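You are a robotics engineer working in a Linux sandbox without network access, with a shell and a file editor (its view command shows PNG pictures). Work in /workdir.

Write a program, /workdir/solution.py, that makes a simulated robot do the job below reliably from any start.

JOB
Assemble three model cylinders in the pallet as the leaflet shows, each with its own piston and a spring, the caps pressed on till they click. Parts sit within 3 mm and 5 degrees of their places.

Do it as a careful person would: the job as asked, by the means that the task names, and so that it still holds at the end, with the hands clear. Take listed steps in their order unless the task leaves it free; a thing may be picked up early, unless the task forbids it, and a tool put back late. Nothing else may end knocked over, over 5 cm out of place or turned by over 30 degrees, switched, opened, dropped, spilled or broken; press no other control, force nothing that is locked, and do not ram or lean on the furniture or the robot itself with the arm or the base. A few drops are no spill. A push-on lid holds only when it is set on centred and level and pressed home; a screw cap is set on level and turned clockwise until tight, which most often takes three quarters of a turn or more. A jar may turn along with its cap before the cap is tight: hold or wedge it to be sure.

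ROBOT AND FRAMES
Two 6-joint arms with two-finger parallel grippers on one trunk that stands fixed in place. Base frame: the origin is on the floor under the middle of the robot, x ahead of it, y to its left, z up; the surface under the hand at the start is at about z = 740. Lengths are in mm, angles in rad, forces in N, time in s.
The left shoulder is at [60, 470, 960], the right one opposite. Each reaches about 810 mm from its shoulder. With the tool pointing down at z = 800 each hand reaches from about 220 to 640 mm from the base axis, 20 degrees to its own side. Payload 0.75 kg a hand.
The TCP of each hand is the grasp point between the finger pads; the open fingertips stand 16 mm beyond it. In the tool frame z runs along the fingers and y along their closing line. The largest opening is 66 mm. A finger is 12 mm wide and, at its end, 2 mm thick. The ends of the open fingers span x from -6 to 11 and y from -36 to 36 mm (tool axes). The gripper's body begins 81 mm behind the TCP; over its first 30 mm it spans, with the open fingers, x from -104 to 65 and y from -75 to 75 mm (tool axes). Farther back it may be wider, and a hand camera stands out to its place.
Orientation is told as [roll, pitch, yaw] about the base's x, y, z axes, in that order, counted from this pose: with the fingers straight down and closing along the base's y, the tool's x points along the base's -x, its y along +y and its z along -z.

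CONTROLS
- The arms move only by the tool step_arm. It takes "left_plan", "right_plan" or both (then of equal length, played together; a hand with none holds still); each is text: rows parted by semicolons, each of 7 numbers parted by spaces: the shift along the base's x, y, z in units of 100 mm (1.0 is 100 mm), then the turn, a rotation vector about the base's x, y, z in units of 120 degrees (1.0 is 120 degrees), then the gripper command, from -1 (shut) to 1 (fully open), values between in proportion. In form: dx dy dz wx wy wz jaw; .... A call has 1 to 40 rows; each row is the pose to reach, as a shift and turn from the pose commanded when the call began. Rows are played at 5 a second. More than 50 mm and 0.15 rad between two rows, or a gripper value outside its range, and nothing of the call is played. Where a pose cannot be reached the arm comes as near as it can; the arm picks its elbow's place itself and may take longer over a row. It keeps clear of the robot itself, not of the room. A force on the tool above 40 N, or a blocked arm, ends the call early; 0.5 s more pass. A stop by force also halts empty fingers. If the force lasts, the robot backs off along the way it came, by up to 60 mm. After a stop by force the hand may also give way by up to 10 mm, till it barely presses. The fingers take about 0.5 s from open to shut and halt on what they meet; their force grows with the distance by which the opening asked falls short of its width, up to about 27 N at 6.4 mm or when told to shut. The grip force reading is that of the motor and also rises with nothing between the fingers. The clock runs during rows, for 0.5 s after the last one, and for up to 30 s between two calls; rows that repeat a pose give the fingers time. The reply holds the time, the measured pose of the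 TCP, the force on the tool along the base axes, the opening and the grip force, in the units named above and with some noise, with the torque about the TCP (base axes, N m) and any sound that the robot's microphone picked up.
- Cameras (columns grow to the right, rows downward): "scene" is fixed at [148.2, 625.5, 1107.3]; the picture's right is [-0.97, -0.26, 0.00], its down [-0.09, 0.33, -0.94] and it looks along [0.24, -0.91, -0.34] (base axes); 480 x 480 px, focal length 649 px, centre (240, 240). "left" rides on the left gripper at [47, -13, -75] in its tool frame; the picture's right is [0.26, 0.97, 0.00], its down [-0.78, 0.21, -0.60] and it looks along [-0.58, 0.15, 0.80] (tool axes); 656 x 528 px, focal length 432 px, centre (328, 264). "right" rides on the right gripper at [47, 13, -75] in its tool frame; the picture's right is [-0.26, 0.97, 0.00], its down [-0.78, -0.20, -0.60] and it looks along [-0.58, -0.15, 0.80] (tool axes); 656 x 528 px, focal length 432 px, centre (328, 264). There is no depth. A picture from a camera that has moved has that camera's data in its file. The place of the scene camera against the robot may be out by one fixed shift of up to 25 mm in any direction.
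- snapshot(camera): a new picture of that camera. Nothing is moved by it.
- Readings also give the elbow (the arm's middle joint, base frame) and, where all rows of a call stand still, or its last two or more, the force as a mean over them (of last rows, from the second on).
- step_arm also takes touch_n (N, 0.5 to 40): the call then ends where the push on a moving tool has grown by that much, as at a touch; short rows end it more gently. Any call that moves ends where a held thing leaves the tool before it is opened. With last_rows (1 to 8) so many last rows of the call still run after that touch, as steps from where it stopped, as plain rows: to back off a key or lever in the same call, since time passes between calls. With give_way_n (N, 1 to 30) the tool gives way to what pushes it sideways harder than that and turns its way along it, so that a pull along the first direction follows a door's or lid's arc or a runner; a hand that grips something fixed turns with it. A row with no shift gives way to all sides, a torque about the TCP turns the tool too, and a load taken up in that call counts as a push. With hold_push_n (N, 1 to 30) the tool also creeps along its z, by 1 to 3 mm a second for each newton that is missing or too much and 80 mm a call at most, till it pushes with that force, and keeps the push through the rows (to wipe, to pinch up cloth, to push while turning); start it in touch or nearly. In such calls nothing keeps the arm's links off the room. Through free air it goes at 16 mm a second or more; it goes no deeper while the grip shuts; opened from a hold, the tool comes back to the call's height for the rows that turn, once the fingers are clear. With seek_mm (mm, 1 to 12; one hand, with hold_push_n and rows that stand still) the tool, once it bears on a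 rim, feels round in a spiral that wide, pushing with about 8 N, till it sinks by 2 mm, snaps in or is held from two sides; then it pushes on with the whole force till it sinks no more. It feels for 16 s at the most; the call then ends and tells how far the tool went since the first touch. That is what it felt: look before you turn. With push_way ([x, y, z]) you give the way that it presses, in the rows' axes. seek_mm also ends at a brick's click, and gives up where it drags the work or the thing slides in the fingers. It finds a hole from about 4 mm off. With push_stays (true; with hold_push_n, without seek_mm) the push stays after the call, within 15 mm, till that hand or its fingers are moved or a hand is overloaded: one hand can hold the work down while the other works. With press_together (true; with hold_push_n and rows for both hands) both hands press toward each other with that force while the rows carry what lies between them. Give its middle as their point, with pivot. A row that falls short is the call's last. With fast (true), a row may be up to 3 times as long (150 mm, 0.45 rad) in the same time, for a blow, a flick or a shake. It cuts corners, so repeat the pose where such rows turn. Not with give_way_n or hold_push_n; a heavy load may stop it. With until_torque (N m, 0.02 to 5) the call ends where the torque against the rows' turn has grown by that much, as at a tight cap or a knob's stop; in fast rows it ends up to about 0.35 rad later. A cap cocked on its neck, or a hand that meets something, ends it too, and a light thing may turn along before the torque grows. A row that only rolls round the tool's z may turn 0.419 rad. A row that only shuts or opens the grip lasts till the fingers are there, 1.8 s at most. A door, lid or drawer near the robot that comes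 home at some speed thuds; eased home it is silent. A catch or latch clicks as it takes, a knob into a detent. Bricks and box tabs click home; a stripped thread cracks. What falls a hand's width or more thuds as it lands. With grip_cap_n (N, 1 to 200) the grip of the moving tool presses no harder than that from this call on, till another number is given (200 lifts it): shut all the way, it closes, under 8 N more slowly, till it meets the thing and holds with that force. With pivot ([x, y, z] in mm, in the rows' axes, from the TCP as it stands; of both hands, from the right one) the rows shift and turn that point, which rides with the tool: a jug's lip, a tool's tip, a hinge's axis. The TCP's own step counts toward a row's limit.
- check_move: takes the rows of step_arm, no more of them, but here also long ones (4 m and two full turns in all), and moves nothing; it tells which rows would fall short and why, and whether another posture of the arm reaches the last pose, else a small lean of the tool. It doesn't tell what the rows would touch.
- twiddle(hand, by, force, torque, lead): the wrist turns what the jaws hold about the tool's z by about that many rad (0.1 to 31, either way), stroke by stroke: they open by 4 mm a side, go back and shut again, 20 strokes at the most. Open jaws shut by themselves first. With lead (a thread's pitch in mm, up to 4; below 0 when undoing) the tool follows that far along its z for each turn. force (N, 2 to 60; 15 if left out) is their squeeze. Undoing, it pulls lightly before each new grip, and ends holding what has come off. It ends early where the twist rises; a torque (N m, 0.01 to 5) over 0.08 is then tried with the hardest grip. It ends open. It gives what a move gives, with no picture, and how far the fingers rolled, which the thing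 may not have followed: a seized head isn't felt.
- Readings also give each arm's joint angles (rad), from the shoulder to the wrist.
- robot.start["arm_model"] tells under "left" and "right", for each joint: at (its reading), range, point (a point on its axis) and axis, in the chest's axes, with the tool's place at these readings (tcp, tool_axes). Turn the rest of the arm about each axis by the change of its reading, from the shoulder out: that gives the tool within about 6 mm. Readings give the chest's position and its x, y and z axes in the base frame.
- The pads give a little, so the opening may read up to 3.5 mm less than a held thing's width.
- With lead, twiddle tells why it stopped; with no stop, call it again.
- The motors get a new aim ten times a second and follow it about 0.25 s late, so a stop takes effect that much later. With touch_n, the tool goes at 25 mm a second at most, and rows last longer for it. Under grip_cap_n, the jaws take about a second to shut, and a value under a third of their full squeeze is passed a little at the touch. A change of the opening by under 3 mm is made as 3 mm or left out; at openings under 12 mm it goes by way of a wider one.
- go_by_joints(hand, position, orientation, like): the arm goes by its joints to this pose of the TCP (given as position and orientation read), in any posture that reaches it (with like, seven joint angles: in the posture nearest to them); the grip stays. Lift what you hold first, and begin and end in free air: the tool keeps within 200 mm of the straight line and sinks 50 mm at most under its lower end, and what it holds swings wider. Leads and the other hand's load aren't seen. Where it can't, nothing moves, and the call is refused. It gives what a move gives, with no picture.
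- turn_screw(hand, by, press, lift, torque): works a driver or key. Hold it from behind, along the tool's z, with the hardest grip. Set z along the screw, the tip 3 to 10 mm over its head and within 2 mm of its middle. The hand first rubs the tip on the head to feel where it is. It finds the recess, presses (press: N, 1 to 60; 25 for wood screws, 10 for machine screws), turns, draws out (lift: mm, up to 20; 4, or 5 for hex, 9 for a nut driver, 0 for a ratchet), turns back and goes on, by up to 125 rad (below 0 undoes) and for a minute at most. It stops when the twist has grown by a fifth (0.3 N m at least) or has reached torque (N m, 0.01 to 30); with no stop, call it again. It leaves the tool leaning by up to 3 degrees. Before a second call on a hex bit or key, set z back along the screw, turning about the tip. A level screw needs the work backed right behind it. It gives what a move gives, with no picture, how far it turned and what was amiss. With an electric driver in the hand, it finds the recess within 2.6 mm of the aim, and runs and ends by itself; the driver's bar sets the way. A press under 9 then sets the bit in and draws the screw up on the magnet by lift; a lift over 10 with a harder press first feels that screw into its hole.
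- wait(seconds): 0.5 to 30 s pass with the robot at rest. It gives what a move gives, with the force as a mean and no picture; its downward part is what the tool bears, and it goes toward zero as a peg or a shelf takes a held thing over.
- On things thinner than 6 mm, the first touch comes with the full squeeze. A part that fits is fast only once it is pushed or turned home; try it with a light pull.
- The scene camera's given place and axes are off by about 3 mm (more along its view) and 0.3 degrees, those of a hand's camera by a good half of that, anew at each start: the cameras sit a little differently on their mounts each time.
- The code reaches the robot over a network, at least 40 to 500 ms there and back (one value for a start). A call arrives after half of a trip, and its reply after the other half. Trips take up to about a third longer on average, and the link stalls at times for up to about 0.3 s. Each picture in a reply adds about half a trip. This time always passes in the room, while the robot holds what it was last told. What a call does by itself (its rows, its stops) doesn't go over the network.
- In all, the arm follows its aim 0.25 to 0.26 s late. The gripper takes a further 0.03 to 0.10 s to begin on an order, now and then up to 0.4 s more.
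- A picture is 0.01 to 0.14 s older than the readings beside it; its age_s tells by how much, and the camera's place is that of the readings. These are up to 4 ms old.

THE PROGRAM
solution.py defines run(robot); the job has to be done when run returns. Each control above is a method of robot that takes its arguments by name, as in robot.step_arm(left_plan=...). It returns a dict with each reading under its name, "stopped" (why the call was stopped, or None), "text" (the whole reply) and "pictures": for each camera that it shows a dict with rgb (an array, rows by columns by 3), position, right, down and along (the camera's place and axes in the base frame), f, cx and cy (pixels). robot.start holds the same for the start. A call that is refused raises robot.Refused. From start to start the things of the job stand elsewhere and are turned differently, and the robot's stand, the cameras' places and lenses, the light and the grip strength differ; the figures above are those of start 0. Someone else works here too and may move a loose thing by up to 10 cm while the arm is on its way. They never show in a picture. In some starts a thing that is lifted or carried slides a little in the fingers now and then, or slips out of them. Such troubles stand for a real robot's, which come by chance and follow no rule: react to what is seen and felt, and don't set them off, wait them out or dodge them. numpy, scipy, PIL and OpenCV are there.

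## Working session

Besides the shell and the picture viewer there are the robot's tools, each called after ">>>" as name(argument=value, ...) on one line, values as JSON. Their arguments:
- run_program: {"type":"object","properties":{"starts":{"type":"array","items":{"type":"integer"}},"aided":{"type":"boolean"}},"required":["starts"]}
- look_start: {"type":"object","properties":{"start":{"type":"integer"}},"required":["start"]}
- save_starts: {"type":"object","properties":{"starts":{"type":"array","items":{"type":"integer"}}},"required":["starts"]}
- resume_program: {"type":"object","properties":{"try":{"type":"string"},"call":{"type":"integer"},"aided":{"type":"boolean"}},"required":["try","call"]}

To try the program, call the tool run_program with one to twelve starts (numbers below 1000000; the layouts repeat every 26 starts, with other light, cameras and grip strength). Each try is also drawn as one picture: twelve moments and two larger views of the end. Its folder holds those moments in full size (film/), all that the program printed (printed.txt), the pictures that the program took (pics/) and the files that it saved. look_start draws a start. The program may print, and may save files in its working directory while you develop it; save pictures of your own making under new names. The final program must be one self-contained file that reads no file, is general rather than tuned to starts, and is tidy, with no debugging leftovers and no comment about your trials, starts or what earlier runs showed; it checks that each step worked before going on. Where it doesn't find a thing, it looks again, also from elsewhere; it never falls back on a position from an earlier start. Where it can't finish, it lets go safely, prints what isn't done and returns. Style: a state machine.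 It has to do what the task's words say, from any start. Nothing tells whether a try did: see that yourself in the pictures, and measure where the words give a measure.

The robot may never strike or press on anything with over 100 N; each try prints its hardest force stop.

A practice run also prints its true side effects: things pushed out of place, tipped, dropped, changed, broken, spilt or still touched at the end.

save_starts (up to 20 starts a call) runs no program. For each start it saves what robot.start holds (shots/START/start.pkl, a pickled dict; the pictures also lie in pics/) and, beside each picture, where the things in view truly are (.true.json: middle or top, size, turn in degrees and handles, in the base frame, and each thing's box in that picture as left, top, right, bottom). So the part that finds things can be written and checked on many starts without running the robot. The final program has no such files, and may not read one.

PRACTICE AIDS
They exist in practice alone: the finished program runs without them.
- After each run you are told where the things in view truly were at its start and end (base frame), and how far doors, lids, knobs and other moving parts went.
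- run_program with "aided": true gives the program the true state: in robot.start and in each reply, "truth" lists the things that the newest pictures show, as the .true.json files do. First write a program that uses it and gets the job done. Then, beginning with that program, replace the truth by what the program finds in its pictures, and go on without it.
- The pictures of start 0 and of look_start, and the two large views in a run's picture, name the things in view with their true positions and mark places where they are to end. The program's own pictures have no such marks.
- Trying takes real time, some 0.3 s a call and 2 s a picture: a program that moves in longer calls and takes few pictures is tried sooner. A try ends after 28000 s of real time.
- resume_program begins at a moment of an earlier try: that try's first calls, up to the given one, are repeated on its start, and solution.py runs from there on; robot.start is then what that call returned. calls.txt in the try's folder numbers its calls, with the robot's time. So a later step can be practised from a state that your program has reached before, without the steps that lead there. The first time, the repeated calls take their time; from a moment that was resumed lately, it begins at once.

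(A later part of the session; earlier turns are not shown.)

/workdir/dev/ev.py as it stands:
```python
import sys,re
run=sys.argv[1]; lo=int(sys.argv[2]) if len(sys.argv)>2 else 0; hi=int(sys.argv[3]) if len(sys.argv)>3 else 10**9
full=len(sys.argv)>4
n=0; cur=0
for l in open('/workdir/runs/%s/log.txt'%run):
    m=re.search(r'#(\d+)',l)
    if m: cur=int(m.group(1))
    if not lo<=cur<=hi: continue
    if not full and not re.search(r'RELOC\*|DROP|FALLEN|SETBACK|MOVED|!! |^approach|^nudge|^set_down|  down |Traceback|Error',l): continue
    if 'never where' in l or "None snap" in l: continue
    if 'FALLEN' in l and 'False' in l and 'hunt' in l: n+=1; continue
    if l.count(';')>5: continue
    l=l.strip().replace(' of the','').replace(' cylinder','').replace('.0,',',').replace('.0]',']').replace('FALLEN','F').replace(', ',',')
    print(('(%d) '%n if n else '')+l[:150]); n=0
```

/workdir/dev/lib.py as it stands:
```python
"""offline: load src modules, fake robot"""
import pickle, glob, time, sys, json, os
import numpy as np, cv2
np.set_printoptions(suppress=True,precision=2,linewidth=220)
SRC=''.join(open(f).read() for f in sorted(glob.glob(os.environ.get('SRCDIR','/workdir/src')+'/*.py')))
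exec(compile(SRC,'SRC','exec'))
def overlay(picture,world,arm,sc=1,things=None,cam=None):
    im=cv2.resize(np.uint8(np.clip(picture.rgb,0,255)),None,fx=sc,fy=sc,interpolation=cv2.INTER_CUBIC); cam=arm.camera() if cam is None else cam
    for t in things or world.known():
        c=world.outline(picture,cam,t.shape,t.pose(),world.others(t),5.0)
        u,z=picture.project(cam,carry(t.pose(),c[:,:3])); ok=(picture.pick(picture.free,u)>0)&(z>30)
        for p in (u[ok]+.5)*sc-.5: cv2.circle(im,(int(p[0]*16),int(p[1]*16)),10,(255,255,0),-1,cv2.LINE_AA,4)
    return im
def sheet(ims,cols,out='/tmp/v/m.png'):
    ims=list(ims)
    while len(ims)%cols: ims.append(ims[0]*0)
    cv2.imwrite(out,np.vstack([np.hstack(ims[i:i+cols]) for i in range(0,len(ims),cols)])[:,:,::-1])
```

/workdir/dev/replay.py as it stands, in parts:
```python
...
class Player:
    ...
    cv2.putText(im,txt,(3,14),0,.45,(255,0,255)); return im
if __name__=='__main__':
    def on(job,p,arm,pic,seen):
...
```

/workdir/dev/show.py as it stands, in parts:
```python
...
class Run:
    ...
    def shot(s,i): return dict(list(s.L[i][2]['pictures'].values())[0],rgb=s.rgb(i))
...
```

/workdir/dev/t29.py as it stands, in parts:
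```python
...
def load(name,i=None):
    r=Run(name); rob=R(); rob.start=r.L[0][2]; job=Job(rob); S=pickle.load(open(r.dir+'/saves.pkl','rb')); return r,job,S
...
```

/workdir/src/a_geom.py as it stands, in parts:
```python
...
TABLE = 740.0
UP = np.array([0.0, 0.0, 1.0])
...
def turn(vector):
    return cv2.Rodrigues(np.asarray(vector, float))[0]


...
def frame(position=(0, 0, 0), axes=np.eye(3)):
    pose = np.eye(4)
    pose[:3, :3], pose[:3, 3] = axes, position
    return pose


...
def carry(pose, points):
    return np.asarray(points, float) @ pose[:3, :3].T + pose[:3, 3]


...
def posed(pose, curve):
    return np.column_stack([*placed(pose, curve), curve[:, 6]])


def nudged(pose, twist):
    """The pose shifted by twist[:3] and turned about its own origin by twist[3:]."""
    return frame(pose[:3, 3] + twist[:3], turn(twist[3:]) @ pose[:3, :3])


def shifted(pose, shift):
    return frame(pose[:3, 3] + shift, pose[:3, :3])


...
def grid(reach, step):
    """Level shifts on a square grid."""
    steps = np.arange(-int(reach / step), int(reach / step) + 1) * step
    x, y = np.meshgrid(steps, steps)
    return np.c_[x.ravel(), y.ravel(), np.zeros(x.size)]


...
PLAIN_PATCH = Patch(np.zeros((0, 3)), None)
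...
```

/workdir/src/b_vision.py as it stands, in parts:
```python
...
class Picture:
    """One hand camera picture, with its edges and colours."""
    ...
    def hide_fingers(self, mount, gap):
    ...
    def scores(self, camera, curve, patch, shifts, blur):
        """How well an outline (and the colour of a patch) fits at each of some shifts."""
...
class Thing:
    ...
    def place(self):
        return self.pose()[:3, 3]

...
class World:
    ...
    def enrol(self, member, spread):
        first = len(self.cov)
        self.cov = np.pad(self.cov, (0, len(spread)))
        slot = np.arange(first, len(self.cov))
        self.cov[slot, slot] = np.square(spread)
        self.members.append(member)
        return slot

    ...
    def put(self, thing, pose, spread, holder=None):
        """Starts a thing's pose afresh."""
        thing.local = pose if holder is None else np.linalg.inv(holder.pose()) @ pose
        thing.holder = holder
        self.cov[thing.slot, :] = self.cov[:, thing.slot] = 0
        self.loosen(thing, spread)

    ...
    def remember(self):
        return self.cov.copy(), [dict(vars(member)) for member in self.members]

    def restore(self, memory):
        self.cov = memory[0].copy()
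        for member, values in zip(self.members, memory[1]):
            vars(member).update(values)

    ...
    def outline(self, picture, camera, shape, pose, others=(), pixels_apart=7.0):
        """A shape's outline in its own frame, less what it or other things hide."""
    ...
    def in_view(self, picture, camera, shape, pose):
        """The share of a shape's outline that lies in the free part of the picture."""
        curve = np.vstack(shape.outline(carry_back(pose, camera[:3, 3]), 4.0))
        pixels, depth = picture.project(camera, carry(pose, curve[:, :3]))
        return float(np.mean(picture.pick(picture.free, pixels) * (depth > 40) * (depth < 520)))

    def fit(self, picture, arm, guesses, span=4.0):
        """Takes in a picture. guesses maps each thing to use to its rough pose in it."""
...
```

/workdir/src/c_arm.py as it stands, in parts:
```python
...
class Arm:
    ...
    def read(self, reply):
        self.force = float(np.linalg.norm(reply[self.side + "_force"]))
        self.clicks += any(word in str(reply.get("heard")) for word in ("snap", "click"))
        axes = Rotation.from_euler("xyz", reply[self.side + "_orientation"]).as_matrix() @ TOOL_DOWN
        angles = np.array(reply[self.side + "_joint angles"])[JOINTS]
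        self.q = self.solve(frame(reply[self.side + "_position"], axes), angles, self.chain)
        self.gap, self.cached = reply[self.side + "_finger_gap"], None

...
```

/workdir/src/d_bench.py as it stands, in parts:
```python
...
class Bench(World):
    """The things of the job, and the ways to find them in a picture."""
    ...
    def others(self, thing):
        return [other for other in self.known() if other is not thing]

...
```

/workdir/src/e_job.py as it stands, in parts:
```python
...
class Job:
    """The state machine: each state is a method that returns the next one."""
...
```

>>> run_program(starts=[25,333,640,745,850,955,1060,1165], aided=true)

```text
start 25: the program ran to its end; ended at 1179 s after 354 calls; force stops 0; side effects: none; picture: runs/023_start25/film.png
truly, at the start (base frame, mm): wide-bore body middle [405.0, 50.0, 757.0], turned 90.0 degrees; wide piston middle [333.0, 86.0, 754.0], turned -30.0 degrees; return spring middle [355.0, -428.0, 751.0], turned -64.0 degrees; narrow-bore body middle [405.0, 160.0, 757.0], turned 90.0 degrees; narrow piston middle [338.0, 50.0, 754.0], turned 90.0 degrees; return spring middle [338.0, -330.0, 751.0], turned 90.0 degrees; wide-bore body middle [405.0, 105.0, 757.0], turned 90.0 degrees; wide piston middle [338.0, 160.0, 754.0], turned 90.0 degrees; return spring middle [338.0, -385.0, 751.0], turned 90.0 degrees; cylinder cap middle [405.0, -385.0, 759.0], turned 90.0 degrees; cylinder cap middle [405.0, -440.0, 759.0], turned 90.0 degrees; cylinder cap middle [405.0, -330.0, 759.0], turned 90.0 degrees; blue parts tray middle [373.0, 105.0, 746.0], turned -90.0 degrees; assembly pallet middle [378.0, -140.0, 752.0], turned -90.0 degrees; upper coils middle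 [338.0, -330.0, 759.0], slid to 0.0 (shut 0.0, open 8.0); upper coils middle [338.0, -385.0, 759.0], slid to 0.0 (shut 0.0, open 8.0)
truly, at the end (base frame, mm): wide-bore body middle [378.0, -76.0, 767.0], turned 80.0 degrees; wide piston middle [378.0, -204.0, 766.0], turned -56.0 degrees; narrow-bore body middle [378.0, -140.0, 767.0], turned -13.0 degrees; narrow piston middle [378.0, -139.0, 766.0], turned 83.0 degrees; wide-bore body middle [378.0, -204.0, 767.0], turned 55.0 degrees; wide piston middle [378.0, -76.0, 766.0], turned 79.0 degrees; cylinder cap middle [378.0, -140.0, 781.0], turned 137.0 degrees; cylinder cap middle [377.0, -204.0, 781.0], turned 124.0 degrees; cylinder cap middle [378.0, -76.0, 781.0], turned 103.0 degrees; green parts tray middle [372.0, -385.0, 749.0], turned -90.0 degrees; blue t-shirt middle [502.0, -669.0, 780.0], its own corners (two of the hem, then the upper outer ends) [[546.0, -728.0, 745.0], [498.0, -692.0, 745.0], [509.0, -570.0, 745.0], [585.0, -708.0, 745.0]], the middle of its top edge [495.0, -644.0, 801.0], 17% lying open; shirt basket middle [500.0, -665.0, 765.0], turned -90.0 degrees; assembly pallet middle [378.0, -140.0, 752.0], turned -90.0 degrees; blue parts tray middle [373.0, 105.0, 746.0], turned -90.0 degrees; leaflet middle [640.0, -188.0, 873.0], turned -82.0 degrees
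truly, parts that move: upper coils slides from 0 (shut) to 8 (open) mm: 0 at the start, 0 to 2.5 on the way, 2.4 at the end
All three cylinders are assembled.
calls 355 t 1179 cpu 147 {'SETBACK': 0, 'MOVED': 0, 'FALLEN': 0, 'set_down': 1}

start 333: the program ran to its end; ended at 1187 s after 357 calls; force stops 0; side effects: none; picture: runs/023_start333/film.png
truly, at the start (base frame, mm): wide-bore body middle [407.0, 48.0, 757.0], turned 92.0 degrees; wide piston middle [338.0, 101.0, 754.0], turned 92.0 degrees; return spring middle [338.0, -440.0, 751.0], turned 90.0 degrees; narrow-bore body middle [404.0, 158.0, 757.0], turned 92.0 degrees; narrow piston middle [364.0, 52.0, 754.0], turned -116.0 degrees; return spring middle [334.0, -355.0, 751.0], turned 2.0 degrees; wide-bore body middle [405.0, 103.0, 757.0], turned 92.0 degrees; wide piston middle [332.0, 140.0, 754.0], turned -103.0 degrees; return spring middle [338.0, -385.0, 751.0], turned 90.0 degrees; cylinder cap middle [405.0, -385.0, 759.0], turned 90.0 degrees; cylinder cap middle [405.0, -440.0, 759.0], turned 90.0 degrees; cylinder cap middle [405.0, -330.0, 759.0], turned 90.0 degrees; blue parts tray middle [373.0, 102.0, 746.0], turned -88.0 degrees; assembly pallet middle [378.0, -140.0, 752.0], turned -90.0 degrees; upper coils middle [334.0, -355.0, 759.0], slid to 0.0 (shut 0.0, open 8.0); upper coils middle [338.0, -385.0, 759.0], slid to 0.0 (shut 0.0, open 8.0)
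truly, at the end (base frame, mm): wide-bore body middle [378.0, -77.0, 767.0], turned 85.0 degrees; wide piston middle [378.0, -77.0, 766.0], turned 86.0 degrees; narrow-bore body middle [378.0, -140.0, 767.0], turned 7.0 degrees; narrow piston middle [378.0, -140.0, 766.0], turned -128.0 degrees; wide-bore body middle [378.0, -204.0, 767.0], turned 59.0 degrees; cylinder cap middle [378.0, -140.0, 781.0], turned 136.0 degrees; cylinder cap middle [378.0, -204.0, 781.0], turned 125.0 degrees; cylinder cap middle [378.0, -77.0, 781.0], turned 105.0 degrees; green parts tray middle [371.0, -386.0, 749.0], turned -90.0 degrees; shirt basket middle [500.0, 395.0, 765.0], turned -90.0 degrees; blue t-shirt middle [502.0, -669.0, 780.0], its own corners (two of the hem, then the upper outer ends) [[546.0, -728.0, 745.0], [498.0, -692.0, 745.0], [509.0, -570.0, 745.0], [585.0, -708.0, 745.0]], the middle of its top edge [495.0, -644.0, 801.0], 17% lying open; shirt basket middle [500.0, -665.0, 765.0], turned -90.0 degrees; assembly pallet middle [378.0, -140.0, 752.0], turned -90.0 degrees; blue parts tray middle [373.0, 102.0, 746.0], turned -88.0 degrees; leaflet middle [637.0, -101.0, 873.0], turned -100.0 degrees
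truly, parts that move: upper coils slides from 0 (shut) to 8 (open) mm: 0 at the start, 0 to 2.5 on the way, 2.4 at the end
All three cylinders are assembled.
calls 358 t 1187 cpu 149 {'SETBACK': 1, 'MOVED': 0, 'FALLEN': 0, 'set_down': 1}

start 640: the program ran to its end; ended at 1202 s after 362 calls; force stops 0; side effects: none; picture: runs/023_start640/film.png
truly, at the start (base frame, mm): wide-bore body middle [405.0, 50.0, 757.0], turned 90.0 degrees; wide piston middle [338.0, 105.0, 754.0], turned 90.0 degrees; return spring middle [358.0, -425.0, 751.0], turned 114.0 degrees; narrow-bore body middle [405.0, 160.0, 757.0], turned 90.0 degrees; narrow piston middle [338.0, 50.0, 754.0], turned 90.0 degrees; return spring middle [355.0, -331.0, 751.0], turned -172.0 degrees; wide-bore body middle [405.0, 105.0, 757.0], turned 90.0 degrees; wide piston middle [338.0, 160.0, 754.0], turned 90.0 degrees; return spring middle [360.0, -383.0, 751.0], turned 177.0 degrees; cylinder cap middle [405.0, -385.0, 759.0], turned 90.0 degrees; cylinder cap middle [405.0, -440.0, 759.0], turned 90.0 degrees; cylinder cap middle [405.0, -330.0, 759.0], turned 90.0 degrees; blue parts tray middle [373.0, 105.0, 746.0], turned -90.0 degrees; assembly pallet middle [378.0, -140.0, 752.0], turned -90.0 degrees; upper coils middle [355.0, -331.0, 759.0], slid to 0.0 (shut 0.0, open 8.0); leaflet middle [582.0, -167.0, 873.0], turned -93.0 degrees
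truly, at the end (base frame, mm): wide-bore body middle [378.0, -75.0, 767.0], turned 83.0 degrees; wide piston middle [378.0, -204.0, 766.0], turned 71.0 degrees; narrow-bore body middle [378.0, -140.0, 767.0], turned 9.0 degrees; narrow piston middle [378.0, -140.0, 766.0], turned 83.0 degrees; wide-bore body middle [378.0, -203.0, 767.0], turned 56.0 degrees; wide piston middle [378.0, -75.0, 766.0], turned 85.0 degrees; cylinder cap middle [378.0, -140.0, 781.0], turned 137.0 degrees; cylinder cap middle [378.0, -203.0, 781.0], turned 125.0 degrees; cylinder cap middle [378.0, -75.0, 781.0], turned 104.0 degrees; green parts tray middle [373.0, -385.0, 749.0], turned -90.0 degrees; orange t-shirt middle [502.0, 391.0, 780.0], its own corners (two of the hem, then the upper outer ends) [[546.0, 332.0, 745.0], [498.0, 368.0, 745.0], [508.0, 490.0, 745.0], [585.0, 352.0, 745.0]], the middle of its top edge [495.0, 416.0, 801.0], 17% lying open; shirt basket middle [500.0, 395.0, 765.0], turned -90.0 degrees; blue t-shirt middle [502.0, -669.0, 780.0], its own corners (two of the hem, then the upper outer ends) [[547.0, -728.0, 745.0], [499.0, -692.0, 745.0], [509.0, -570.0, 745.0], [585.0, -708.0, 745.0]], the middle of its top edge [495.0, -644.0, 801.0], 17% lying open; shirt basket middle [500.0, -665.0, 765.0], turned -90.0 degrees; assembly pallet middle [378.0, -140.0, 752.0], turned -90.0 degrees; leaflet middle [582.0, -167.0, 873.0], turned -93.0 degrees
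truly, parts that move: upper coils slides from 0 (shut) to 8 (open) mm: 0 at the start, 0 to 2.5 on the way, 0 at the end
All three cylinders are assembled.
calls 363 t 1202 cpu 148 {'SETBACK': 0, 'MOVED': 0, 'FALLEN': 0, 'set_down': 1}

start 745: the program ran to its end; ended at 1376 s after 413 calls; force stops 0; side effects: none; picture: runs/023_start745/film.png
truly, at the start (base frame, mm): wide-bore body middle [505.0, 100.0, 757.0], turned 90.0 degrees; wide piston middle [438.0, 155.0, 754.0], turned 90.0 degrees; return spring middle [438.0, -390.0, 751.0], turned 90.0 degrees; narrow-bore body middle [505.0, 210.0, 757.0], turned 90.0 degrees; narrow piston middle [427.0, 121.0, 754.0], turned 23.0 degrees; return spring middle [438.0, -280.0, 751.0], turned 90.0 degrees; wide-bore body middle [505.0, 155.0, 757.0], turned 90.0 degrees; wide piston middle [438.0, 210.0, 754.0], turned 90.0 degrees; cylinder cap middle [505.0, -335.0, 759.0], turned 90.0 degrees; cylinder cap middle [505.0, -390.0, 759.0], turned 90.0 degrees; cylinder cap middle [505.0, -280.0, 759.0], turned 90.0 degrees; blue parts tray middle [473.0, 155.0, 746.0], turned -90.0 degrees; upper coils middle [438.0, -280.0, 759.0], slid to 0.0 (shut 0.0, open 8.0); assembly pallet middle [478.0, -90.0, 752.0], turned -90.0 degrees; green parts tray middle [473.0, -335.0, 749.0], turned -90.0 degrees; upper coils middle [438.0, -390.0, 759.0], slid to 0.0 (shut 0.0, open 8.0)
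truly, at the end (base frame, mm): wide-bore body middle [478.0, -26.0, 767.0], turned 92.0 degrees; narrow-bore body middle [478.0, -90.0, 767.0], turned 34.0 degrees; narrow piston middle [479.0, -90.0, 766.0], turned -30.0 degrees; wide-bore body middle [478.0, -154.0, 767.0], turned 37.0 degrees; wide piston middle [478.0, -26.0, 766.0], turned 49.0 degrees; cylinder cap middle [478.0, -26.0, 781.0], turned 106.0 degrees; green parts tray middle [470.0, -336.0, 749.0], turned -90.0 degrees; shirt basket middle [600.0, 445.0, 765.0], turned -90.0 degrees; blue t-shirt middle [602.0, -619.0, 780.0], its own corners (two of the hem, then the upper outer ends) [[646.0, -678.0, 745.0], [598.0, -642.0, 745.0], [609.0, -520.0, 745.0], [685.0, -658.0, 745.0]], the middle of its top edge [595.0, -594.0, 801.0], 17% lying open; blue parts tray middle [473.0, 155.0, 746.0], turned -90.0 degrees; shirt basket middle [600.0, -615.0, 765.0], turned -90.0 degrees; assembly pallet middle [478.0, -90.0, 752.0], turned -90.0 degrees
truly, parts that move: upper coils slides from 0 (shut) to 8 (open) mm: 0 at the start, 0 to 2.5 on the way, 2.4 at the end
All three cylinders are assembled.
calls 414 t 1376 cpu 168 {'SETBACK': 0, 'MOVED': 1, 'FALLEN': 0, 'set_down': 5}

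start 850: the program ran to its end; ended at 1153 s after 345 calls; force stops 0; side effects: none; picture: runs/023_start850/film.png
truly, at the start (base frame, mm): wide-bore body middle [455.0, 0.0, 757.0], turned 90.0 degrees; wide piston middle [388.0, 55.0, 754.0], turned 90.0 degrees; return spring middle [388.0, -490.0, 751.0], turned 90.0 degrees; narrow-bore body middle [467.0, 111.0, 757.0], turned -10.0 degrees; narrow piston middle [388.0, 0.0, 754.0], turned 90.0 degrees; return spring middle [388.0, -380.0, 751.0], turned 90.0 degrees; wide-bore body middle [455.0, 55.0, 757.0], turned 90.0 degrees; wide piston middle [388.0, 110.0, 754.0], turned 90.0 degrees; return spring middle [391.0, -414.0, 751.0], turned -134.0 degrees; cylinder cap middle [455.0, -435.0, 759.0], turned 90.0 degrees; cylinder cap middle [455.0, -490.0, 759.0], turned 90.0 degrees; cylinder cap middle [455.0, -380.0, 759.0], turned 90.0 degrees; blue parts tray middle [423.0, 55.0, 746.0], turned -90.0 degrees; assembly pallet middle [428.0, -190.0, 752.0], turned -90.0 degrees; upper coils middle [388.0, -380.0, 759.0], slid to 0.0 (shut 0.0, open 8.0); orange t-shirt middle [552.0, 341.0, 780.0], its own corners (two of the hem, then the upper outer ends) [[596.0, 282.0, 745.0], [548.0, 318.0, 745.0], [559.0, 440.0, 745.0], [635.0, 302.0, 745.0]], the middle of its top edge [545.0, 366.0, 801.0], 17% lying open
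truly, at the end (base frame, mm): wide-bore body middle [428.0, -126.0, 767.0], turned 83.0 degrees; narrow-bore body middle [428.0, -190.0, 767.0], turned -123.0 degrees; narrow piston middle [428.0, -190.0, 766.0], turned 73.0 degrees; return spring middle [428.0, -127.0, 765.0], turned 117.0 degrees; wide-bore body middle [428.0, -254.0, 767.0], turned 70.0 degrees; return spring middle [426.0, -253.0, 765.0], turned -118.0 degrees; cylinder cap middle [428.0, -126.0, 781.0], turned 98.0 degrees; cylinder cap middle [428.0, -254.0, 781.0], turned 94.0 degrees; cylinder cap middle [428.0, -190.0, 781.0], turned 85.0 degrees; green parts tray middle [421.0, -436.0, 749.0], turned -89.0 degrees; assembly pallet middle [428.0, -190.0, 752.0], turned -90.0 degrees; upper coils middle [428.0, -127.0, 771.0], slid to 2.4 (shut 0.0, open 8.0); blue t-shirt middle [552.0, -719.0, 780.0], its own corners (two of the hem, then the upper outer ends) [[596.0, -778.0, 745.0], [548.0, -742.0, 745.0], [559.0, -620.0, 745.0], [635.0, -758.0, 745.0]], the middle of its top edge [545.0, -694.0, 801.0], 17% lying open; shirt basket middle [550.0, -715.0, 765.0], turned -90.0 degrees; blue parts tray middle [423.0, 55.0, 746.0], turned -90.0 degrees; leaflet middle [688.0, -164.0, 873.0], turned -71.0 degrees
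truly, parts that move: upper coils slides from 0 (shut) to 8 (open) mm: 0 at the start, 0 to 2.5 on the way, 2.4 at the end
All three cylinders are assembled.
calls 346 t 1153 cpu 181 {'SETBACK': 1, 'MOVED': 0, 'FALLEN': 3, 'set_down': 1}

start 955: the program ran to its end; ended at 1272 s after 382 calls; force stops 0; side effects: none; picture: runs/023_start955/film.png
truly, at the start (base frame, mm): wide-bore body middle [405.0, 100.0, 757.0], turned 90.0 degrees; wide piston middle [360.0, 159.0, 754.0], turned -71.0 degrees; return spring middle [351.0, -380.0, 751.0], turned 123.0 degrees; narrow-bore body middle [405.0, 210.0, 757.0], turned 90.0 degrees; narrow piston middle [338.0, 100.0, 754.0], turned 90.0 degrees; return spring middle [357.0, -296.0, 751.0], turned -128.0 degrees; wide-bore body middle [405.0, 155.0, 757.0], turned 90.0 degrees; wide piston middle [338.0, 210.0, 754.0], turned 90.0 degrees; return spring middle [338.0, -335.0, 751.0], turned 90.0 degrees; cylinder cap middle [405.0, -335.0, 759.0], turned 90.0 degrees; cylinder cap middle [405.0, -390.0, 759.0], turned 90.0 degrees; cylinder cap middle [405.0, -280.0, 759.0], turned 90.0 degrees; blue parts tray middle [373.0, 155.0, 746.0], turned -90.0 degrees; assembly pallet middle [378.0, -90.0, 752.0], turned -90.0 degrees; upper coils middle [357.0, -296.0, 759.0], slid to 0.0 (shut 0.0, open 8.0); upper coils middle [338.0, -335.0, 759.0], slid to 0.0 (shut 0.0, open 8.0)
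truly, at the end (base frame, mm): wide-bore body middle [377.0, -26.0, 767.0], turned 78.0 degrees; wide piston middle [378.0, -155.0, 766.0], turned -162.0 degrees; narrow-bore body middle [378.0, -90.0, 767.0], turned 69.0 degrees; narrow piston middle [377.0, -90.0, 766.0], turned 84.0 degrees; wide-bore body middle [378.0, -154.0, 767.0], turned -13.0 degrees; wide piston middle [377.0, -26.0, 766.0], turned 78.0 degrees; cylinder cap middle [378.0, -154.0, 781.0], turned 100.0 degrees; cylinder cap middle [378.0, -90.0, 781.0], turned 127.0 degrees; cylinder cap middle [377.0, -26.0, 781.0], turned 117.0 degrees; green parts tray middle [372.0, -335.0, 749.0], turned -90.0 degrees; blue t-shirt middle [502.0, -619.0, 780.0], its own corners (two of the hem, then the upper outer ends) [[547.0, -678.0, 745.0], [499.0, -642.0, 745.0], [509.0, -520.0, 745.0], [585.0, -658.0, 745.0]], the middle of its top edge [495.0, -594.0, 801.0], 17% lying open; shirt basket middle [500.0, -615.0, 765.0], turned -90.0 degrees; blue parts tray middle [373.0, 155.0, 746.0], turned -90.0 degrees; assembly pallet middle [378.0, -90.0, 752.0], turned -90.0 degrees; leaflet middle [628.0, -129.0, 873.0], turned -84.0 degrees
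truly, parts that move: upper coils slides from 0 (shut) to 8 (open) mm: 0 at the start, 0 to 2.5 on the way, 2.4 at the end
All three cylinders are assembled.
calls 383 t 1272 cpu 152 {'SETBACK': 1, 'MOVED': 0, 'FALLEN': 0, 'set_down': 2}

start 1060: the program ran to its end; ended at 1264 s after 348 calls; force stops 0; side effects: none; picture: runs/023_start1060/film.png
truly, at the start (base frame, mm): wide-bore body middle [455.0, 150.0, 757.0], turned 90.0 degrees; wide piston middle [388.0, 205.0, 754.0], turned 90.0 degrees; return spring middle [388.0, -340.0, 751.0], turned 90.0 degrees; narrow-bore body middle [455.0, 260.0, 757.0], turned 90.0 degrees; narrow piston middle [406.0, 173.0, 754.0], turned 9.0 degrees; return spring middle [388.0, -230.0, 751.0], turned 90.0 degrees; wide-bore body middle [455.0, 205.0, 757.0], turned 90.0 degrees; wide piston middle [394.0, 251.0, 754.0], turned -136.0 degrees; return spring middle [383.0, -299.0, 751.0], turned 178.0 degrees; cylinder cap middle [455.0, -285.0, 759.0], turned 90.0 degrees; cylinder cap middle [455.0, -340.0, 759.0], turned 90.0 degrees; cylinder cap middle [455.0, -230.0, 759.0], turned 90.0 degrees; assembly pallet middle [428.0, -40.0, 752.0], turned -90.0 degrees; upper coils middle [388.0, -230.0, 759.0], slid to 0.0 (shut 0.0, open 8.0); upper coils middle [383.0, -299.0, 759.0], slid to 0.0 (shut 0.0, open 8.0); leaflet middle [633.0, -59.0, 873.0], turned -89.0 degrees
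truly, at the end (base frame, mm): wide-bore body middle [428.0, 23.0, 767.0], turned 79.0 degrees; narrow-bore body middle [428.0, -40.0, 767.0], turned 61.0 degrees; return spring middle [427.0, -105.0, 765.0], turned 99.0 degrees; wide-bore body middle [428.0, -104.0, 767.0], turned 96.0 degrees; wide piston middle [427.0, -105.0, 766.0], turned 164.0 degrees; cylinder cap middle [428.0, -104.0, 781.0], turned 92.0 degrees; cylinder cap middle [428.0, 23.0, 781.0], turned 127.0 degrees; cylinder cap middle [428.0, -40.0, 781.0], turned 110.0 degrees; green parts tray middle [421.0, -286.0, 749.0], turned -90.0 degrees; orange t-shirt middle [552.0, 491.0, 780.0], its own corners (two of the hem, then the upper outer ends) [[596.0, 432.0, 745.0], [548.0, 468.0, 745.0], [559.0, 590.0, 745.0], [635.0, 452.0, 745.0]], the middle of its top edge [545.0, 516.0, 801.0], 17% lying open; shirt basket middle [550.0, 495.0, 765.0], turned -90.0 degrees; blue t-shirt middle [552.0, -569.0, 780.0], its own corners (two of the hem, then the upper outer ends) [[596.0, -628.0, 745.0], [548.0, -592.0, 745.0], [559.0, -470.0, 745.0], [635.0, -608.0, 745.0]], the middle of its top edge [545.0, -544.0, 801.0], 17% lying open; blue parts tray middle [423.0, 205.0, 746.0], turned -90.0 degrees; shirt basket middle [550.0, -565.0, 765.0], turned -90.0 degrees; assembly pallet middle [428.0, -40.0, 752.0], turned -90.0 degrees
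truly, parts that move: upper coils slides from 0 (shut) to 8 (open) mm: 0 at the start, 0 to 2.5 on the way, 2.4 at the end
All three cylinders are assembled.
calls 349 t 1264 cpu 156 {'SETBACK': 5, 'MOVED': 0, 'FALLEN': 0, 'set_down': 0}

start 1165: the program ran to its end; ended at 1184 s after 358 calls; force stops 19, the hardest at 55 N; side effects: mc body silver is still touched; picture: runs/023_start1165/film.png
truly, at the start (base frame, mm): wide-bore body middle [407.0, 48.0, 757.0], turned 92.0 degrees; wide piston middle [338.0, 101.0, 754.0], turned 92.0 degrees; narrow-bore body middle [404.0, 158.0, 757.0], turned 92.0 degrees; narrow piston middle [364.0, 52.0, 754.0], turned -116.0 degrees; return spring middle [334.0, -355.0, 751.0], turned 2.0 degrees; wide-bore body middle [405.0, 103.0, 757.0], turned 92.0 degrees; wide piston middle [332.0, 140.0, 754.0], turned -103.0 degrees; return spring middle [338.0, -385.0, 751.0], turned 90.0 degrees; cylinder cap middle [405.0, -385.0, 759.0], turned 90.0 degrees; cylinder cap middle [405.0, -440.0, 759.0], turned 90.0 degrees; cylinder cap middle [405.0, -330.0, 759.0], turned 90.0 degrees; assembly pallet middle [378.0, -140.0, 752.0], turned -90.0 degrees; blue parts tray middle [373.0, 102.0, 746.0], turned -88.0 degrees; upper coils middle [334.0, -355.0, 759.0], slid to 0.0 (shut 0.0, open 8.0); leaflet middle [637.0, -101.0, 873.0], turned -100.0 degrees; upper coils middle [338.0, -385.0, 759.0], slid to 0.0 (shut 0.0, open 8.0)
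truly, at the end (base frame, mm): wide-bore body middle [379.0, -76.0, 767.0], turned 83.0 degrees; wide piston middle [338.0, 101.0, 754.0], turned 92.0 degrees; narrow-bore body middle [404.0, 158.0, 757.0], turned 92.0 degrees; narrow piston middle [364.0, 52.0, 754.0], turned -116.0 degrees; wide-bore body middle [276.0, -520.0, 753.0], turned -59.0 degrees; wide piston middle [332.0, 140.0, 754.0], turned -103.0 degrees; cylinder cap middle [405.0, -385.0, 759.0], turned 90.0 degrees; cylinder cap middle [405.0, -440.0, 759.0], turned 90.0 degrees; cylinder cap middle [405.0, -330.0, 759.0], turned 90.0 degrees; green parts tray middle [373.0, -385.0, 749.0], turned -90.0 degrees; orange t-shirt middle [502.0, 391.0, 780.0], its own corners (two of the hem, then the upper outer ends) [[546.0, 332.0, 745.0], [498.0, 368.0, 745.0], [509.0, 490.0, 745.0], [585.0, 352.0, 745.0]], the middle of its top edge [495.0, 416.0, 801.0], 17% lying open; shirt basket middle [500.0, 395.0, 765.0], turned -90.0 degrees; shirt basket middle [500.0, -665.0, 765.0], turned -90.0 degrees; blue t-shirt middle [502.0, -669.0, 780.0], its own corners (two of the hem, then the upper outer ends) [[546.0, -728.0, 745.0], [498.0, -692.0, 745.0], [509.0, -570.0, 745.0], [585.0, -708.0, 745.0]], the middle of its top edge [495.0, -644.0, 801.0], 17% lying open; blue parts tray middle [373.0, 102.0, 746.0], turned -88.0 degrees; assembly pallet middle [378.0, -140.0, 752.0], turned -90.0 degrees
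truly, parts that move: upper coils slides from 0 (shut) to 8 (open) mm: 0 at the start, 0 to 0 on the way, 0 at the end
N (the readings are from after the stop); the commanded pose is now the measured one None
   !! #309 stopped in row 9 (right hand): the force on the tool passed its limit at 48 N (the readings are from after the stop); the commanded pose is now the measured one None
   !! #316 stopped in row 9 (right hand): the force on the tool passed its limit at 45 N (the readings are from after the stop); the commanded pose is now the measured one None
   !! #323 stopped in row 8 (right hand): the force on the tool passed its limit at 52 N (the readings are from after the stop); the commanded pose is now the measured one None
   !! #330 stopped in row 9 (right hand): the force on the tool passed its limit at 47 N (the readings are from after the stop); the commanded pose is now the measured one None
   !! #337 stopped in row 9 (right hand): the force on the tool passed its limit at 47 N (the readings are from after the stop); the commanded pose is now the measured one None
   !! #344 stopped in row 9 (right hand): the force on the tool passed its limit at 55 N (the readings are from after the stop); the commanded pose is now the measured one None
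   !! #351 stopped in row 9 (right hand): the force on the tool passed its limit at 53 N (the readings are from after the stop); the commanded pose is now the measured one None
   !! #358 stopped in row 9 (right hand): the force on the tool passed its limit at 49 N (the readings are from after the stop); the commanded pose is now the measured one None
Not done: the black body is not fitted (an earlier step is not done).
Not done: the silver body is not fitted (it would not go in).
Not done: the piston of the red cylinder is not fitted (an earlier step is not done).
Not done: the piston of the black cylinder is not fitted (an earlier step is not done).
Not done: the piston of the silver cylinder is not fitted (an earlier step is not done).
Not done: the spring of the red cylinder is not fitted (an earlier step is not done).
Not done: the spring of the black cylinder is not fitted (an earlier step is not done).
Not done: the spring of the silver cylinder is not fitted (an earlier step is not done).
Not done: the cap of the red cylinder is not fitted (an earlier step is not done).
Not done: the cap of the black cylinder is not fitted (an earlier step is not done).
Not done: the cap of the silver cylinder is not fitted (an earlier step is not done).
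calls 359 t 1184 cpu 144 {'SETBACK': 21, 'MOVED': 1, 'FALLEN': 0, 'set_down': 19}
```

```bash
cd /workdir && python3 dev/ev.py 023_start1165 40 112 full | grep -v same | cut -c1-150 | head -70; python3 - <<'E'
import pickle
L=pickle.load(open('/workdir/runs/023_start745/log.pkl','rb'))
T={}
for c in L[-60:]:
    for t in c[2].get('truth',[]) or []:
        if 'cap' in t['name'] and t['centre'][2]>770: T[round(t['centre'][1]/20)]=t['centre']
print(T)
E
```

```text
ease #40 err [ 0.8 -0.5  1.2] F4  off[ 0.8 -0.7 14.7] sl0.4
release #40 t=154
verify #43 t=159
look #44 l n4 gap 65.8 part s0.85 a0.75 host s0.78 a0.89 d[ 0.2 -0.1 -0.1 -0.1  0.1] off[ 0.2 -0.  14.9] sl0.2
choose #44 t=159
plan #44 t=159 silver body
approach #44 t=159 right lean 24 open 52 aside None sl0
look #47 r n4 gap 66.0 part s0.54 a0.40 host s-1.00 a-1.00 d[-0.7  2.6  0.   0.  -0. ] RELOC* 0.00>0.57
pick #47 t=176
look #50 r n3 gap 52.0 part s0.77 a0.79 host s-1.00 a-1.00 d[ 0.3 -0.8  0.  -0.   0. ] RELOC* 0.54>0.66
ease #51 err [-0.6  0.5 -0.3] F4
lift #52 t=198
look #54 r n1 gap 38.8 part s0.66 a0.69 host s-1.00 a-1.00 d[ 1.2 -0.1  0.2  1.   1.1] off[ 18.6 306.4  24.3] sl2.1
bring #54 t=200
look #56 r n1 gap 38.8 part s0.77 a0.70 host s0.22 a-1.00 d[ 0.1  0.   0.1 -0.6  0.4] off[-3.3  0.6 47.5] sl1.3
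SETBACK #56 bring silver body: the pallet is not to be seen
look #58 r n1 gap 38.8 part s0.77 a0.71 host s-1.00 a-1.00 d[-0.1 -0.   0.1 -0.3  0. ] off[ -1.6  -0.2 138.3] sl1.1
bring #58 t=212
look #60 r n1 gap 38.8 part s0.79 a0.71 host s0.20 a-1.00 d[ 0.   0.1 -0.1 -0.2  0. ] off[-1.1 -0.5 49.6] sl0.6
SETBACK #60 bring silver body: the pallet is not to be seen
look #62 r n1 gap 38.8 part s0.77 a0.71 host s-1.00 a-1.00 d[-0.1 -0.1  0.   0.1 -0.1] off[ -0.8  -0.8 140.9] sl0.2
bring #62 t=220
look #64 r n1 gap 38.8 part s0.77 a0.72 host s0.19 a-1.00 d[ 0.  0. -0. -0.  0.] off[-2.3 -0.2 50.2] sl0.2
SETBACK #64 bring silver body: the pallet is not to be seen
look #66 r n1 gap 38.8 part s0.79 a0.71 host s-1.00 a-1.00 d[-0.1 -0.1  0.1  0.  -0. ] off[ -1.8  -1.6 136.5] sl0.6
bring #66 t=227
look #68 r n2 gap 38.8 part s0.72 a0.68 host s0.25 a0.37 d[ 0.  -0.  -0.   0.2  0. ] off[-4.   0.9 50.1] sl0.7
align #68 t=232
look #71 r n1 gap 38.8 part s0.76 a0.67 host s0.14 a-1.00 d[-0.   0.  -0.1 -0.  -0.1] off[ 0.5  0.6 30.5] sl0.3
insert #71 t=242
glide #72 err [ 4.5  3.1 10.4] F18  off[ 5.1  3.6 29.5] sl1.6
ease #73 err [6.1 4.9 9.6] F13  off[ 4.9  4.  29.2] sl1.9
ease #74 err [4.7 4.3 9.4] F13  off[ 5.3  4.9 29. ] sl1.6
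SETBACK #74 insert silver body: it would not go in
align #75 t=260
look #78 r n1 gap 38.8 part s0.66 a0.51 host s0.14 a-1.00 d[-0.4 -0.3 -0.4  0.7  1.1] off[ 2.2 -0.7 30.1] sl1.1
look #80 r n1 gap 38.8 part s0.75 a0.53 host s0.15 a-1.00 d[ 0.1 -0.  -0.4  0.1 -0. ] off[ 0.5  1.  30.1] sl0.2
insert #80 t=277
glide #81 err [ 3.4  2.4 10.5] F16  off[ 3.9  2.7 29.6] sl1.3
ease #82 err [4.9 3.6 8.6] F9  off[ 3.5  2.5 28.1] sl1.3
ease #83 err [3.9 3.  8.1] F13  off[ 4.4  3.4 27.7] sl1.3
SETBACK #83 insert silver body: it would not go in
align #84 t=296
look #87 r n1 gap 38.5 part s0.50 a0.34 host s0.25 a0.43 d[-0.4 -0.2 -0.1 -0.6  1.1] off[-8.1 -2.2 26.7] sl1.8
MOVED #87 align silver body 0.49->0.74 d[-0.7  0.6 -1.6 -0.4 -2.5] off[-8.6 -2.  28.5] sl2.2
look #89 r n2 gap 38.5 part s0.69 a0.60 host s0.22 a0.43 d[ 0.1  0.  -0.1 -0.   0. ] off[-7.8 -2.2 24.6] sl0.9
look #91 r n1 gap 38.5 part s0.68 a0.60 host s0.25 a0.35 d[ 0.1  0.  -0.1 -0.   0.1] off[-8.  -1.5 24.3] sl1.3
look #93 r n2 gap 38.5 part s0.69 a0.57 host s0.24 a0.44 d[ 0.   0.  -0.1 -0.   0.1] off[-8.  -1.1 25.2] sl1.2
SETBACK #93 align silver body: it could not be lined up
bring #93 t=331
look #95 r n2 gap 38.5 part s0.72 a0.57 host s0.24 a0.35 d[ 0.5 -0.1 -0.3  0.1  0.3] off[ 4.  -2.3 50.9] sl0.9
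align #95 t=336
look #98 r n1 gap 38.5 part s0.74 a0.70 host s0.13 a-1.00 d[ 0.3  0.1 -0.4  0.   0.2] off[ 3.6  1.9 32.6] sl0.8
look #100 r n1 gap 38.5 part s0.74 a0.68 host s0.13 a-1.00 d[ 0.1  0.  -0.2  0.1 -0.1] off[ 1.5  1.6 31.7] sl0.7
look #102 r n1 gap 38.5 part s0.74 a0.67 host s0.12 a-1.00 d[ 0.   0.  -0.1 -0.  -0.1] off[ 0.7  1.1 31.7] sl0.5
insert #102 t=362
glide #103 err [ 5.   3.3 11.8] F16  off[ 4.8  3.7 30.8] sl1.5
ease #104 err [ 7.   5.4 11.3] F13  off[ 5.   4.3 30.9] sl2.0
ease #105 err [ 6.2  5.  11.3] F13  off[ 6.1  5.5 30.9] sl1.9
SETBACK #105 insert silver body: it would not go in
align #106 t=381
look #109 r n1 gap 38.5 part s0.73 a0.70 host s0.13 a-1.00 d[-0.1 -0.1 -0.4  0.1  0.4] off[ 1.7  1.3 31.3] sl0.1
look #111 r n1 gap 38.5 part s0.75 a0.68 host s0.12 a-1.00 d[ 0.   0.  -0.2 -0.  -0.1] off[ 2.3  1.6 31.6] sl0.5
{-1: [478.0, -26.0, 781.0], -4: [478.0, -90.0, 781.0], -20: [501.0, -392.0, 783.0], -8: [478.0, -154.0, 781.0]}
```

```bash
cd /workdir && python3 dev/show.py 023_start1165 3 0 520 20 47 50 56 58 71; python3 dev/replay.py 023_start1165 59 | cut -c1-250
```

```text
3 survey l 0 {} None err [0. 0. 0.] [0. 0. 0.]
6 survey l 1 {'blue tray': 0.96} [0.3 0.1 0.5] err [ 1.4 -0.5  4.6] [ 0.5 -1.  -0.7]
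8 survey l 7 {'blue tray': 0.96, 'red body': 0.87, 'piston of': 0.69, 'black bod': 0.78, 'silver bo': 0.82} [0.2 0.1 0.2] err [ 1.7 -2.2  3.9] [ 0.4 -0.5 -0.9]
11 survey r 0 {} [21.9 14.2 16.8] err [0. 0. 0.] [0. 0. 0.]
14 survey r 1 {'green tra': 0.9} [12.2  7.1  2.5] err [ 4.8 -1.9 11.9] [-1.  -0.8  4.3]
16 survey r 7 {'green tra': 0.94, 'spring of': 0.72, 'cap of th': 0.72} [11.1  6.5  1.9] err [4.1 1.8 9.9] [-1.5 -0.8  4.3]
18 find_pallet r 3 {'green tra': 0.39, 'spring of': 0.19, 'cap of th': 0.89} [9.6 6.5 2.9] err [3.5 5.  9.1] [-0.3 -1.5  3.2]
20 find_pallet r 5 {'blue tray': 0.93, 'pallet': 0.82, 'red body': 0.89, 'black bod': 0.64, 'silver bo': 0.78} [0.3 0.7 0.4] err [14.4 -0.1  0.2] [-1.4 -1.5  2.6]
22 find_pallet r 6 {'green tra': 0.3, 'pallet': 0.81, 'spring of': 0.55} [0.6 0.5 0.7] err [11.6  2.3  1. ] [-1.8 -2.1  1.3]
25 approach l 4 {'blue tray': 0.49, 'red body': 0.9, 'piston of': 0.73, 'silver bo': 0.86} [0.1 0.1 0.2] err [ 4.   1.5 -0.5] [ 0.9 -0.2 -0.3]
28 pick l 3 {'red body': 0.88, 'silver bo': 0.61} [0.1 0.1 0.1] err [ 3.8  1.5 -0.9] [ 1.  -0.5 -0.3]
33 lift l 3 {'red body': 0.83, 'silver bo': 0.58} [0.1 0.1 0.1] err [ 3.8  1.4 -0.9] [ 0.9 -0.5 -0.4]
35 bring l 2 {'pallet': 0.46, 'red body': 0.81} [0.1 0.1 0.1] err [ 4.7  4.3 -1.5] [ 0.9 -1.2  0.3]
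38 align l 2 {'pallet': 0.47, 'red body': 0.8} [0.1 0.1 0.1] err [ 4.7  4.1 -1.6] [ 0.8 -1.2  0.1]
44 verify l 4 {'green tra': 0.66, 'pallet': 0.8, 'red body': 0.86, 'cap of th': 0.74} [0.1 0.1 0.2] err [ 7.6  2.8 -1.7] [ 0.5 -1.4  0.3]
47 approach r 4 {'blue tray': 0.65, 'black bod': 0.52, 'silver bo': 0.59} [0.2 0.4 0.4] err [ 5.5 16.7 -4.5] [-1.9 -1.4  2.2]
50 pick r 3 {'black bod': 0.8, 'silver bo': 0.78} [0.1 0.1 0.1] err [ 2.3 10.9 -0.7] [-1.5 -1.4  2.3]
54 lift r 1 {'black bod': 0.17, 'silver bo': 0.76} [0.1 0.1 0.1] err [ 2.2 10.3 -1. ] [-1.5 -1.3  2.2]
56 bring r 1 {'pallet': 0.05, 'silver bo': 0.79} [0.1 0.1 0.1] err [15.1 20.4 13.3] [-0.6 -1.3  3.1]
58 bring r 1 {'silver bo': 0.77} [0.1 0.1 0.1] err [14.7 18.6 18. ] [-0.9 -1.4  2.7]
end
```

View /tmp/v/m.png

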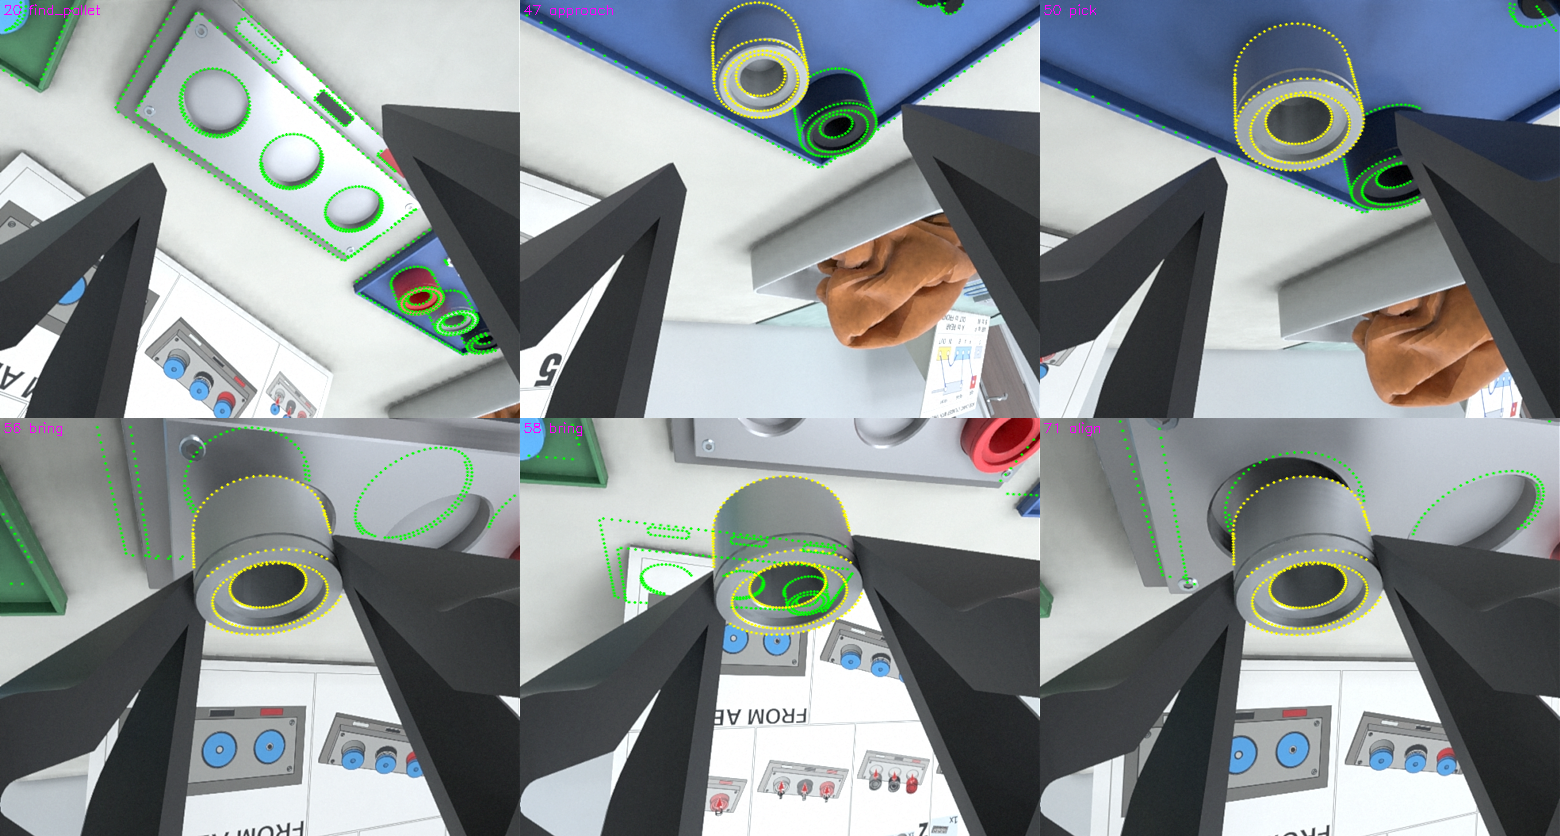

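```bash
cd /workdir && cat > dev/t44.py <<'E'
"""true camera poses from truth; saves (name, side, i, q, true tool pose, information)"""
from replay import *
class Free:
    def __init__(s,b,tool,mount): s.slot=b.enrol(s,np.r_[[12.]*3,[.04]*3]); s.tool=tool; s.mount=mount
    def camera(s): return s.tool@s.mount
    def pose(s): return s.tool
    def correct(s,c): s.tool=nudged(s.tool,c)
    def sensitivity(s,size): m=np.zeros((6,size)); m[:,s.slot]=np.eye(6); return m
def true_things(r,i,b):
    T=r.L[i][2].get('truth',[]); out=[]
    for t in T:
        n=t['name']; c=np.array(t['centre'],float)
        if t.get('tilt',0)>2 or c[2]>790: continue
        yaw=np.radians(t['turn']+90) if 'turn' in t else 0
        if 'tray' in n: out.append((b.trays[n.split()[0]],frame([*c[:2],TABLE],turn(UP*yaw))))
        elif 'pallet' in n: out.append((b.pallet,frame([*c[:2],TABLE],turn(UP*yaw))))
        else:
            kind='body' if 'body' in n else 'piston' if 'piston' in n else 'cap' if 'cap' in n else 'spring' if 'return' in n else None
            if kind: out.append((kind,c))
    return out
if __name__=='__main__':
  res=[]
  for name in sys.argv[3:]:
    r=Run(name); rob=Player(r,0); job=Job(rob)
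    for i,k in sorted(r.looks.items()):
        if i>int(sys.argv[2]) or not k['poses']: continue
        b=Bench(); pic=Picture(r.shot(i)); pic.hide_fingers(k['mount'],k['gap']); N={t.name:t for t in b.things}; pairs=[]
        for a,c in true_things(r,i,b):
            if isinstance(a,str):
                near=[(np.linalg.norm(carry(p,N[n].shape.middle)-c),n) for n,p in k['poses'].items() if N[n].shape.kind==a and n not in k['held']]
                if near and min(near)[0]<24:
                    t=N[min(near)[1]]; z=k['poses'][t.name][2,3]; z=min((740,745,755,757,760,776),key=lambda v:abs(v-z)); b.put(t,frame([*c[:2],z]),np.r_[.3,.3,.1,0,0,0]); pairs.append(t)
            elif a.name in k['poses']: b.put(a,c,np.r_[.3,.3,.05,0,0,.004]); pairs.append(a)
        pairs=[t for t in pairs if b.in_view(pic,k['cam'],t.shape,k['poses'][t.name])>.25]
        if not pairs: continue
        t=min(pairs,key=lambda t:np.linalg.norm(t.place()-k['cam'][:3,3])); arm=Free(b,shifted(k['tool'],(t.place()-k['poses'][t.name][:3,3])*[1,1,0]),k['mount'])
        best=None; start=b.remember()
        for yaw in(0,.03,-.03):
            b.restore(start); c=t.place(); arm.tool=frame(c)@frame(axes=turn(UP*yaw))@frame(-c)@arm.tool
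            cam=arm.camera(); shifts=np.vstack([grid(26,1.3)+UP*z for z in range(-21,22,3)])
            tot=sum(pic.scores(cam,posed(x.pose(),cv),PLAIN_PATCH,shifts,2.5) for x in pairs for cv in[b.outline(pic,cam,x.shape,x.pose(),b.others(x),12.)] if len(cv)>5)
            arm.tool=shifted(arm.tool,-shifts[np.argmax(tot)])
            for span in(9.,5.): b.cov=start[0].copy(); ag=b.fit(pic,arm,{x:x.pose() for x in pairs},span)
            q=np.mean([ag.get(x,0) for x in pairs])
            if best is None or q>best[0]+.03: best=(q,arm.tool,b.cov[np.ix_(arm.slot,arm.slot)])
        A=job.arms[k['side']]; A.read(next(c[2] for c in r.L[i::-1] if k['side']+'_position' in c[2]))
        res.append(dict(name=name,side=k['side'],i=i,state=k['state'],q=A.q,true=best[1],cov=best[2],quality=best[0],n=len(pairs),est=k['tool'],held=bool(k['held'])))
  pickle.dump(res,open(sys.argv[1],'wb'))
E
python3 - <<'E'
import pickle
L=pickle.load(open('/workdir/runs/023_start1165/log.pkl','rb')); print(L[20][2]['truth'][0])
E
```

```text
{'name': 'wide-bore body', 'centre': [407.0, 48.0, 757.0], 'size': [40.0, 40.0, 25.0], 'yaw': 92.0, 'tilt': 0, 'foot_top_z': [745.0, 770.0]}
```

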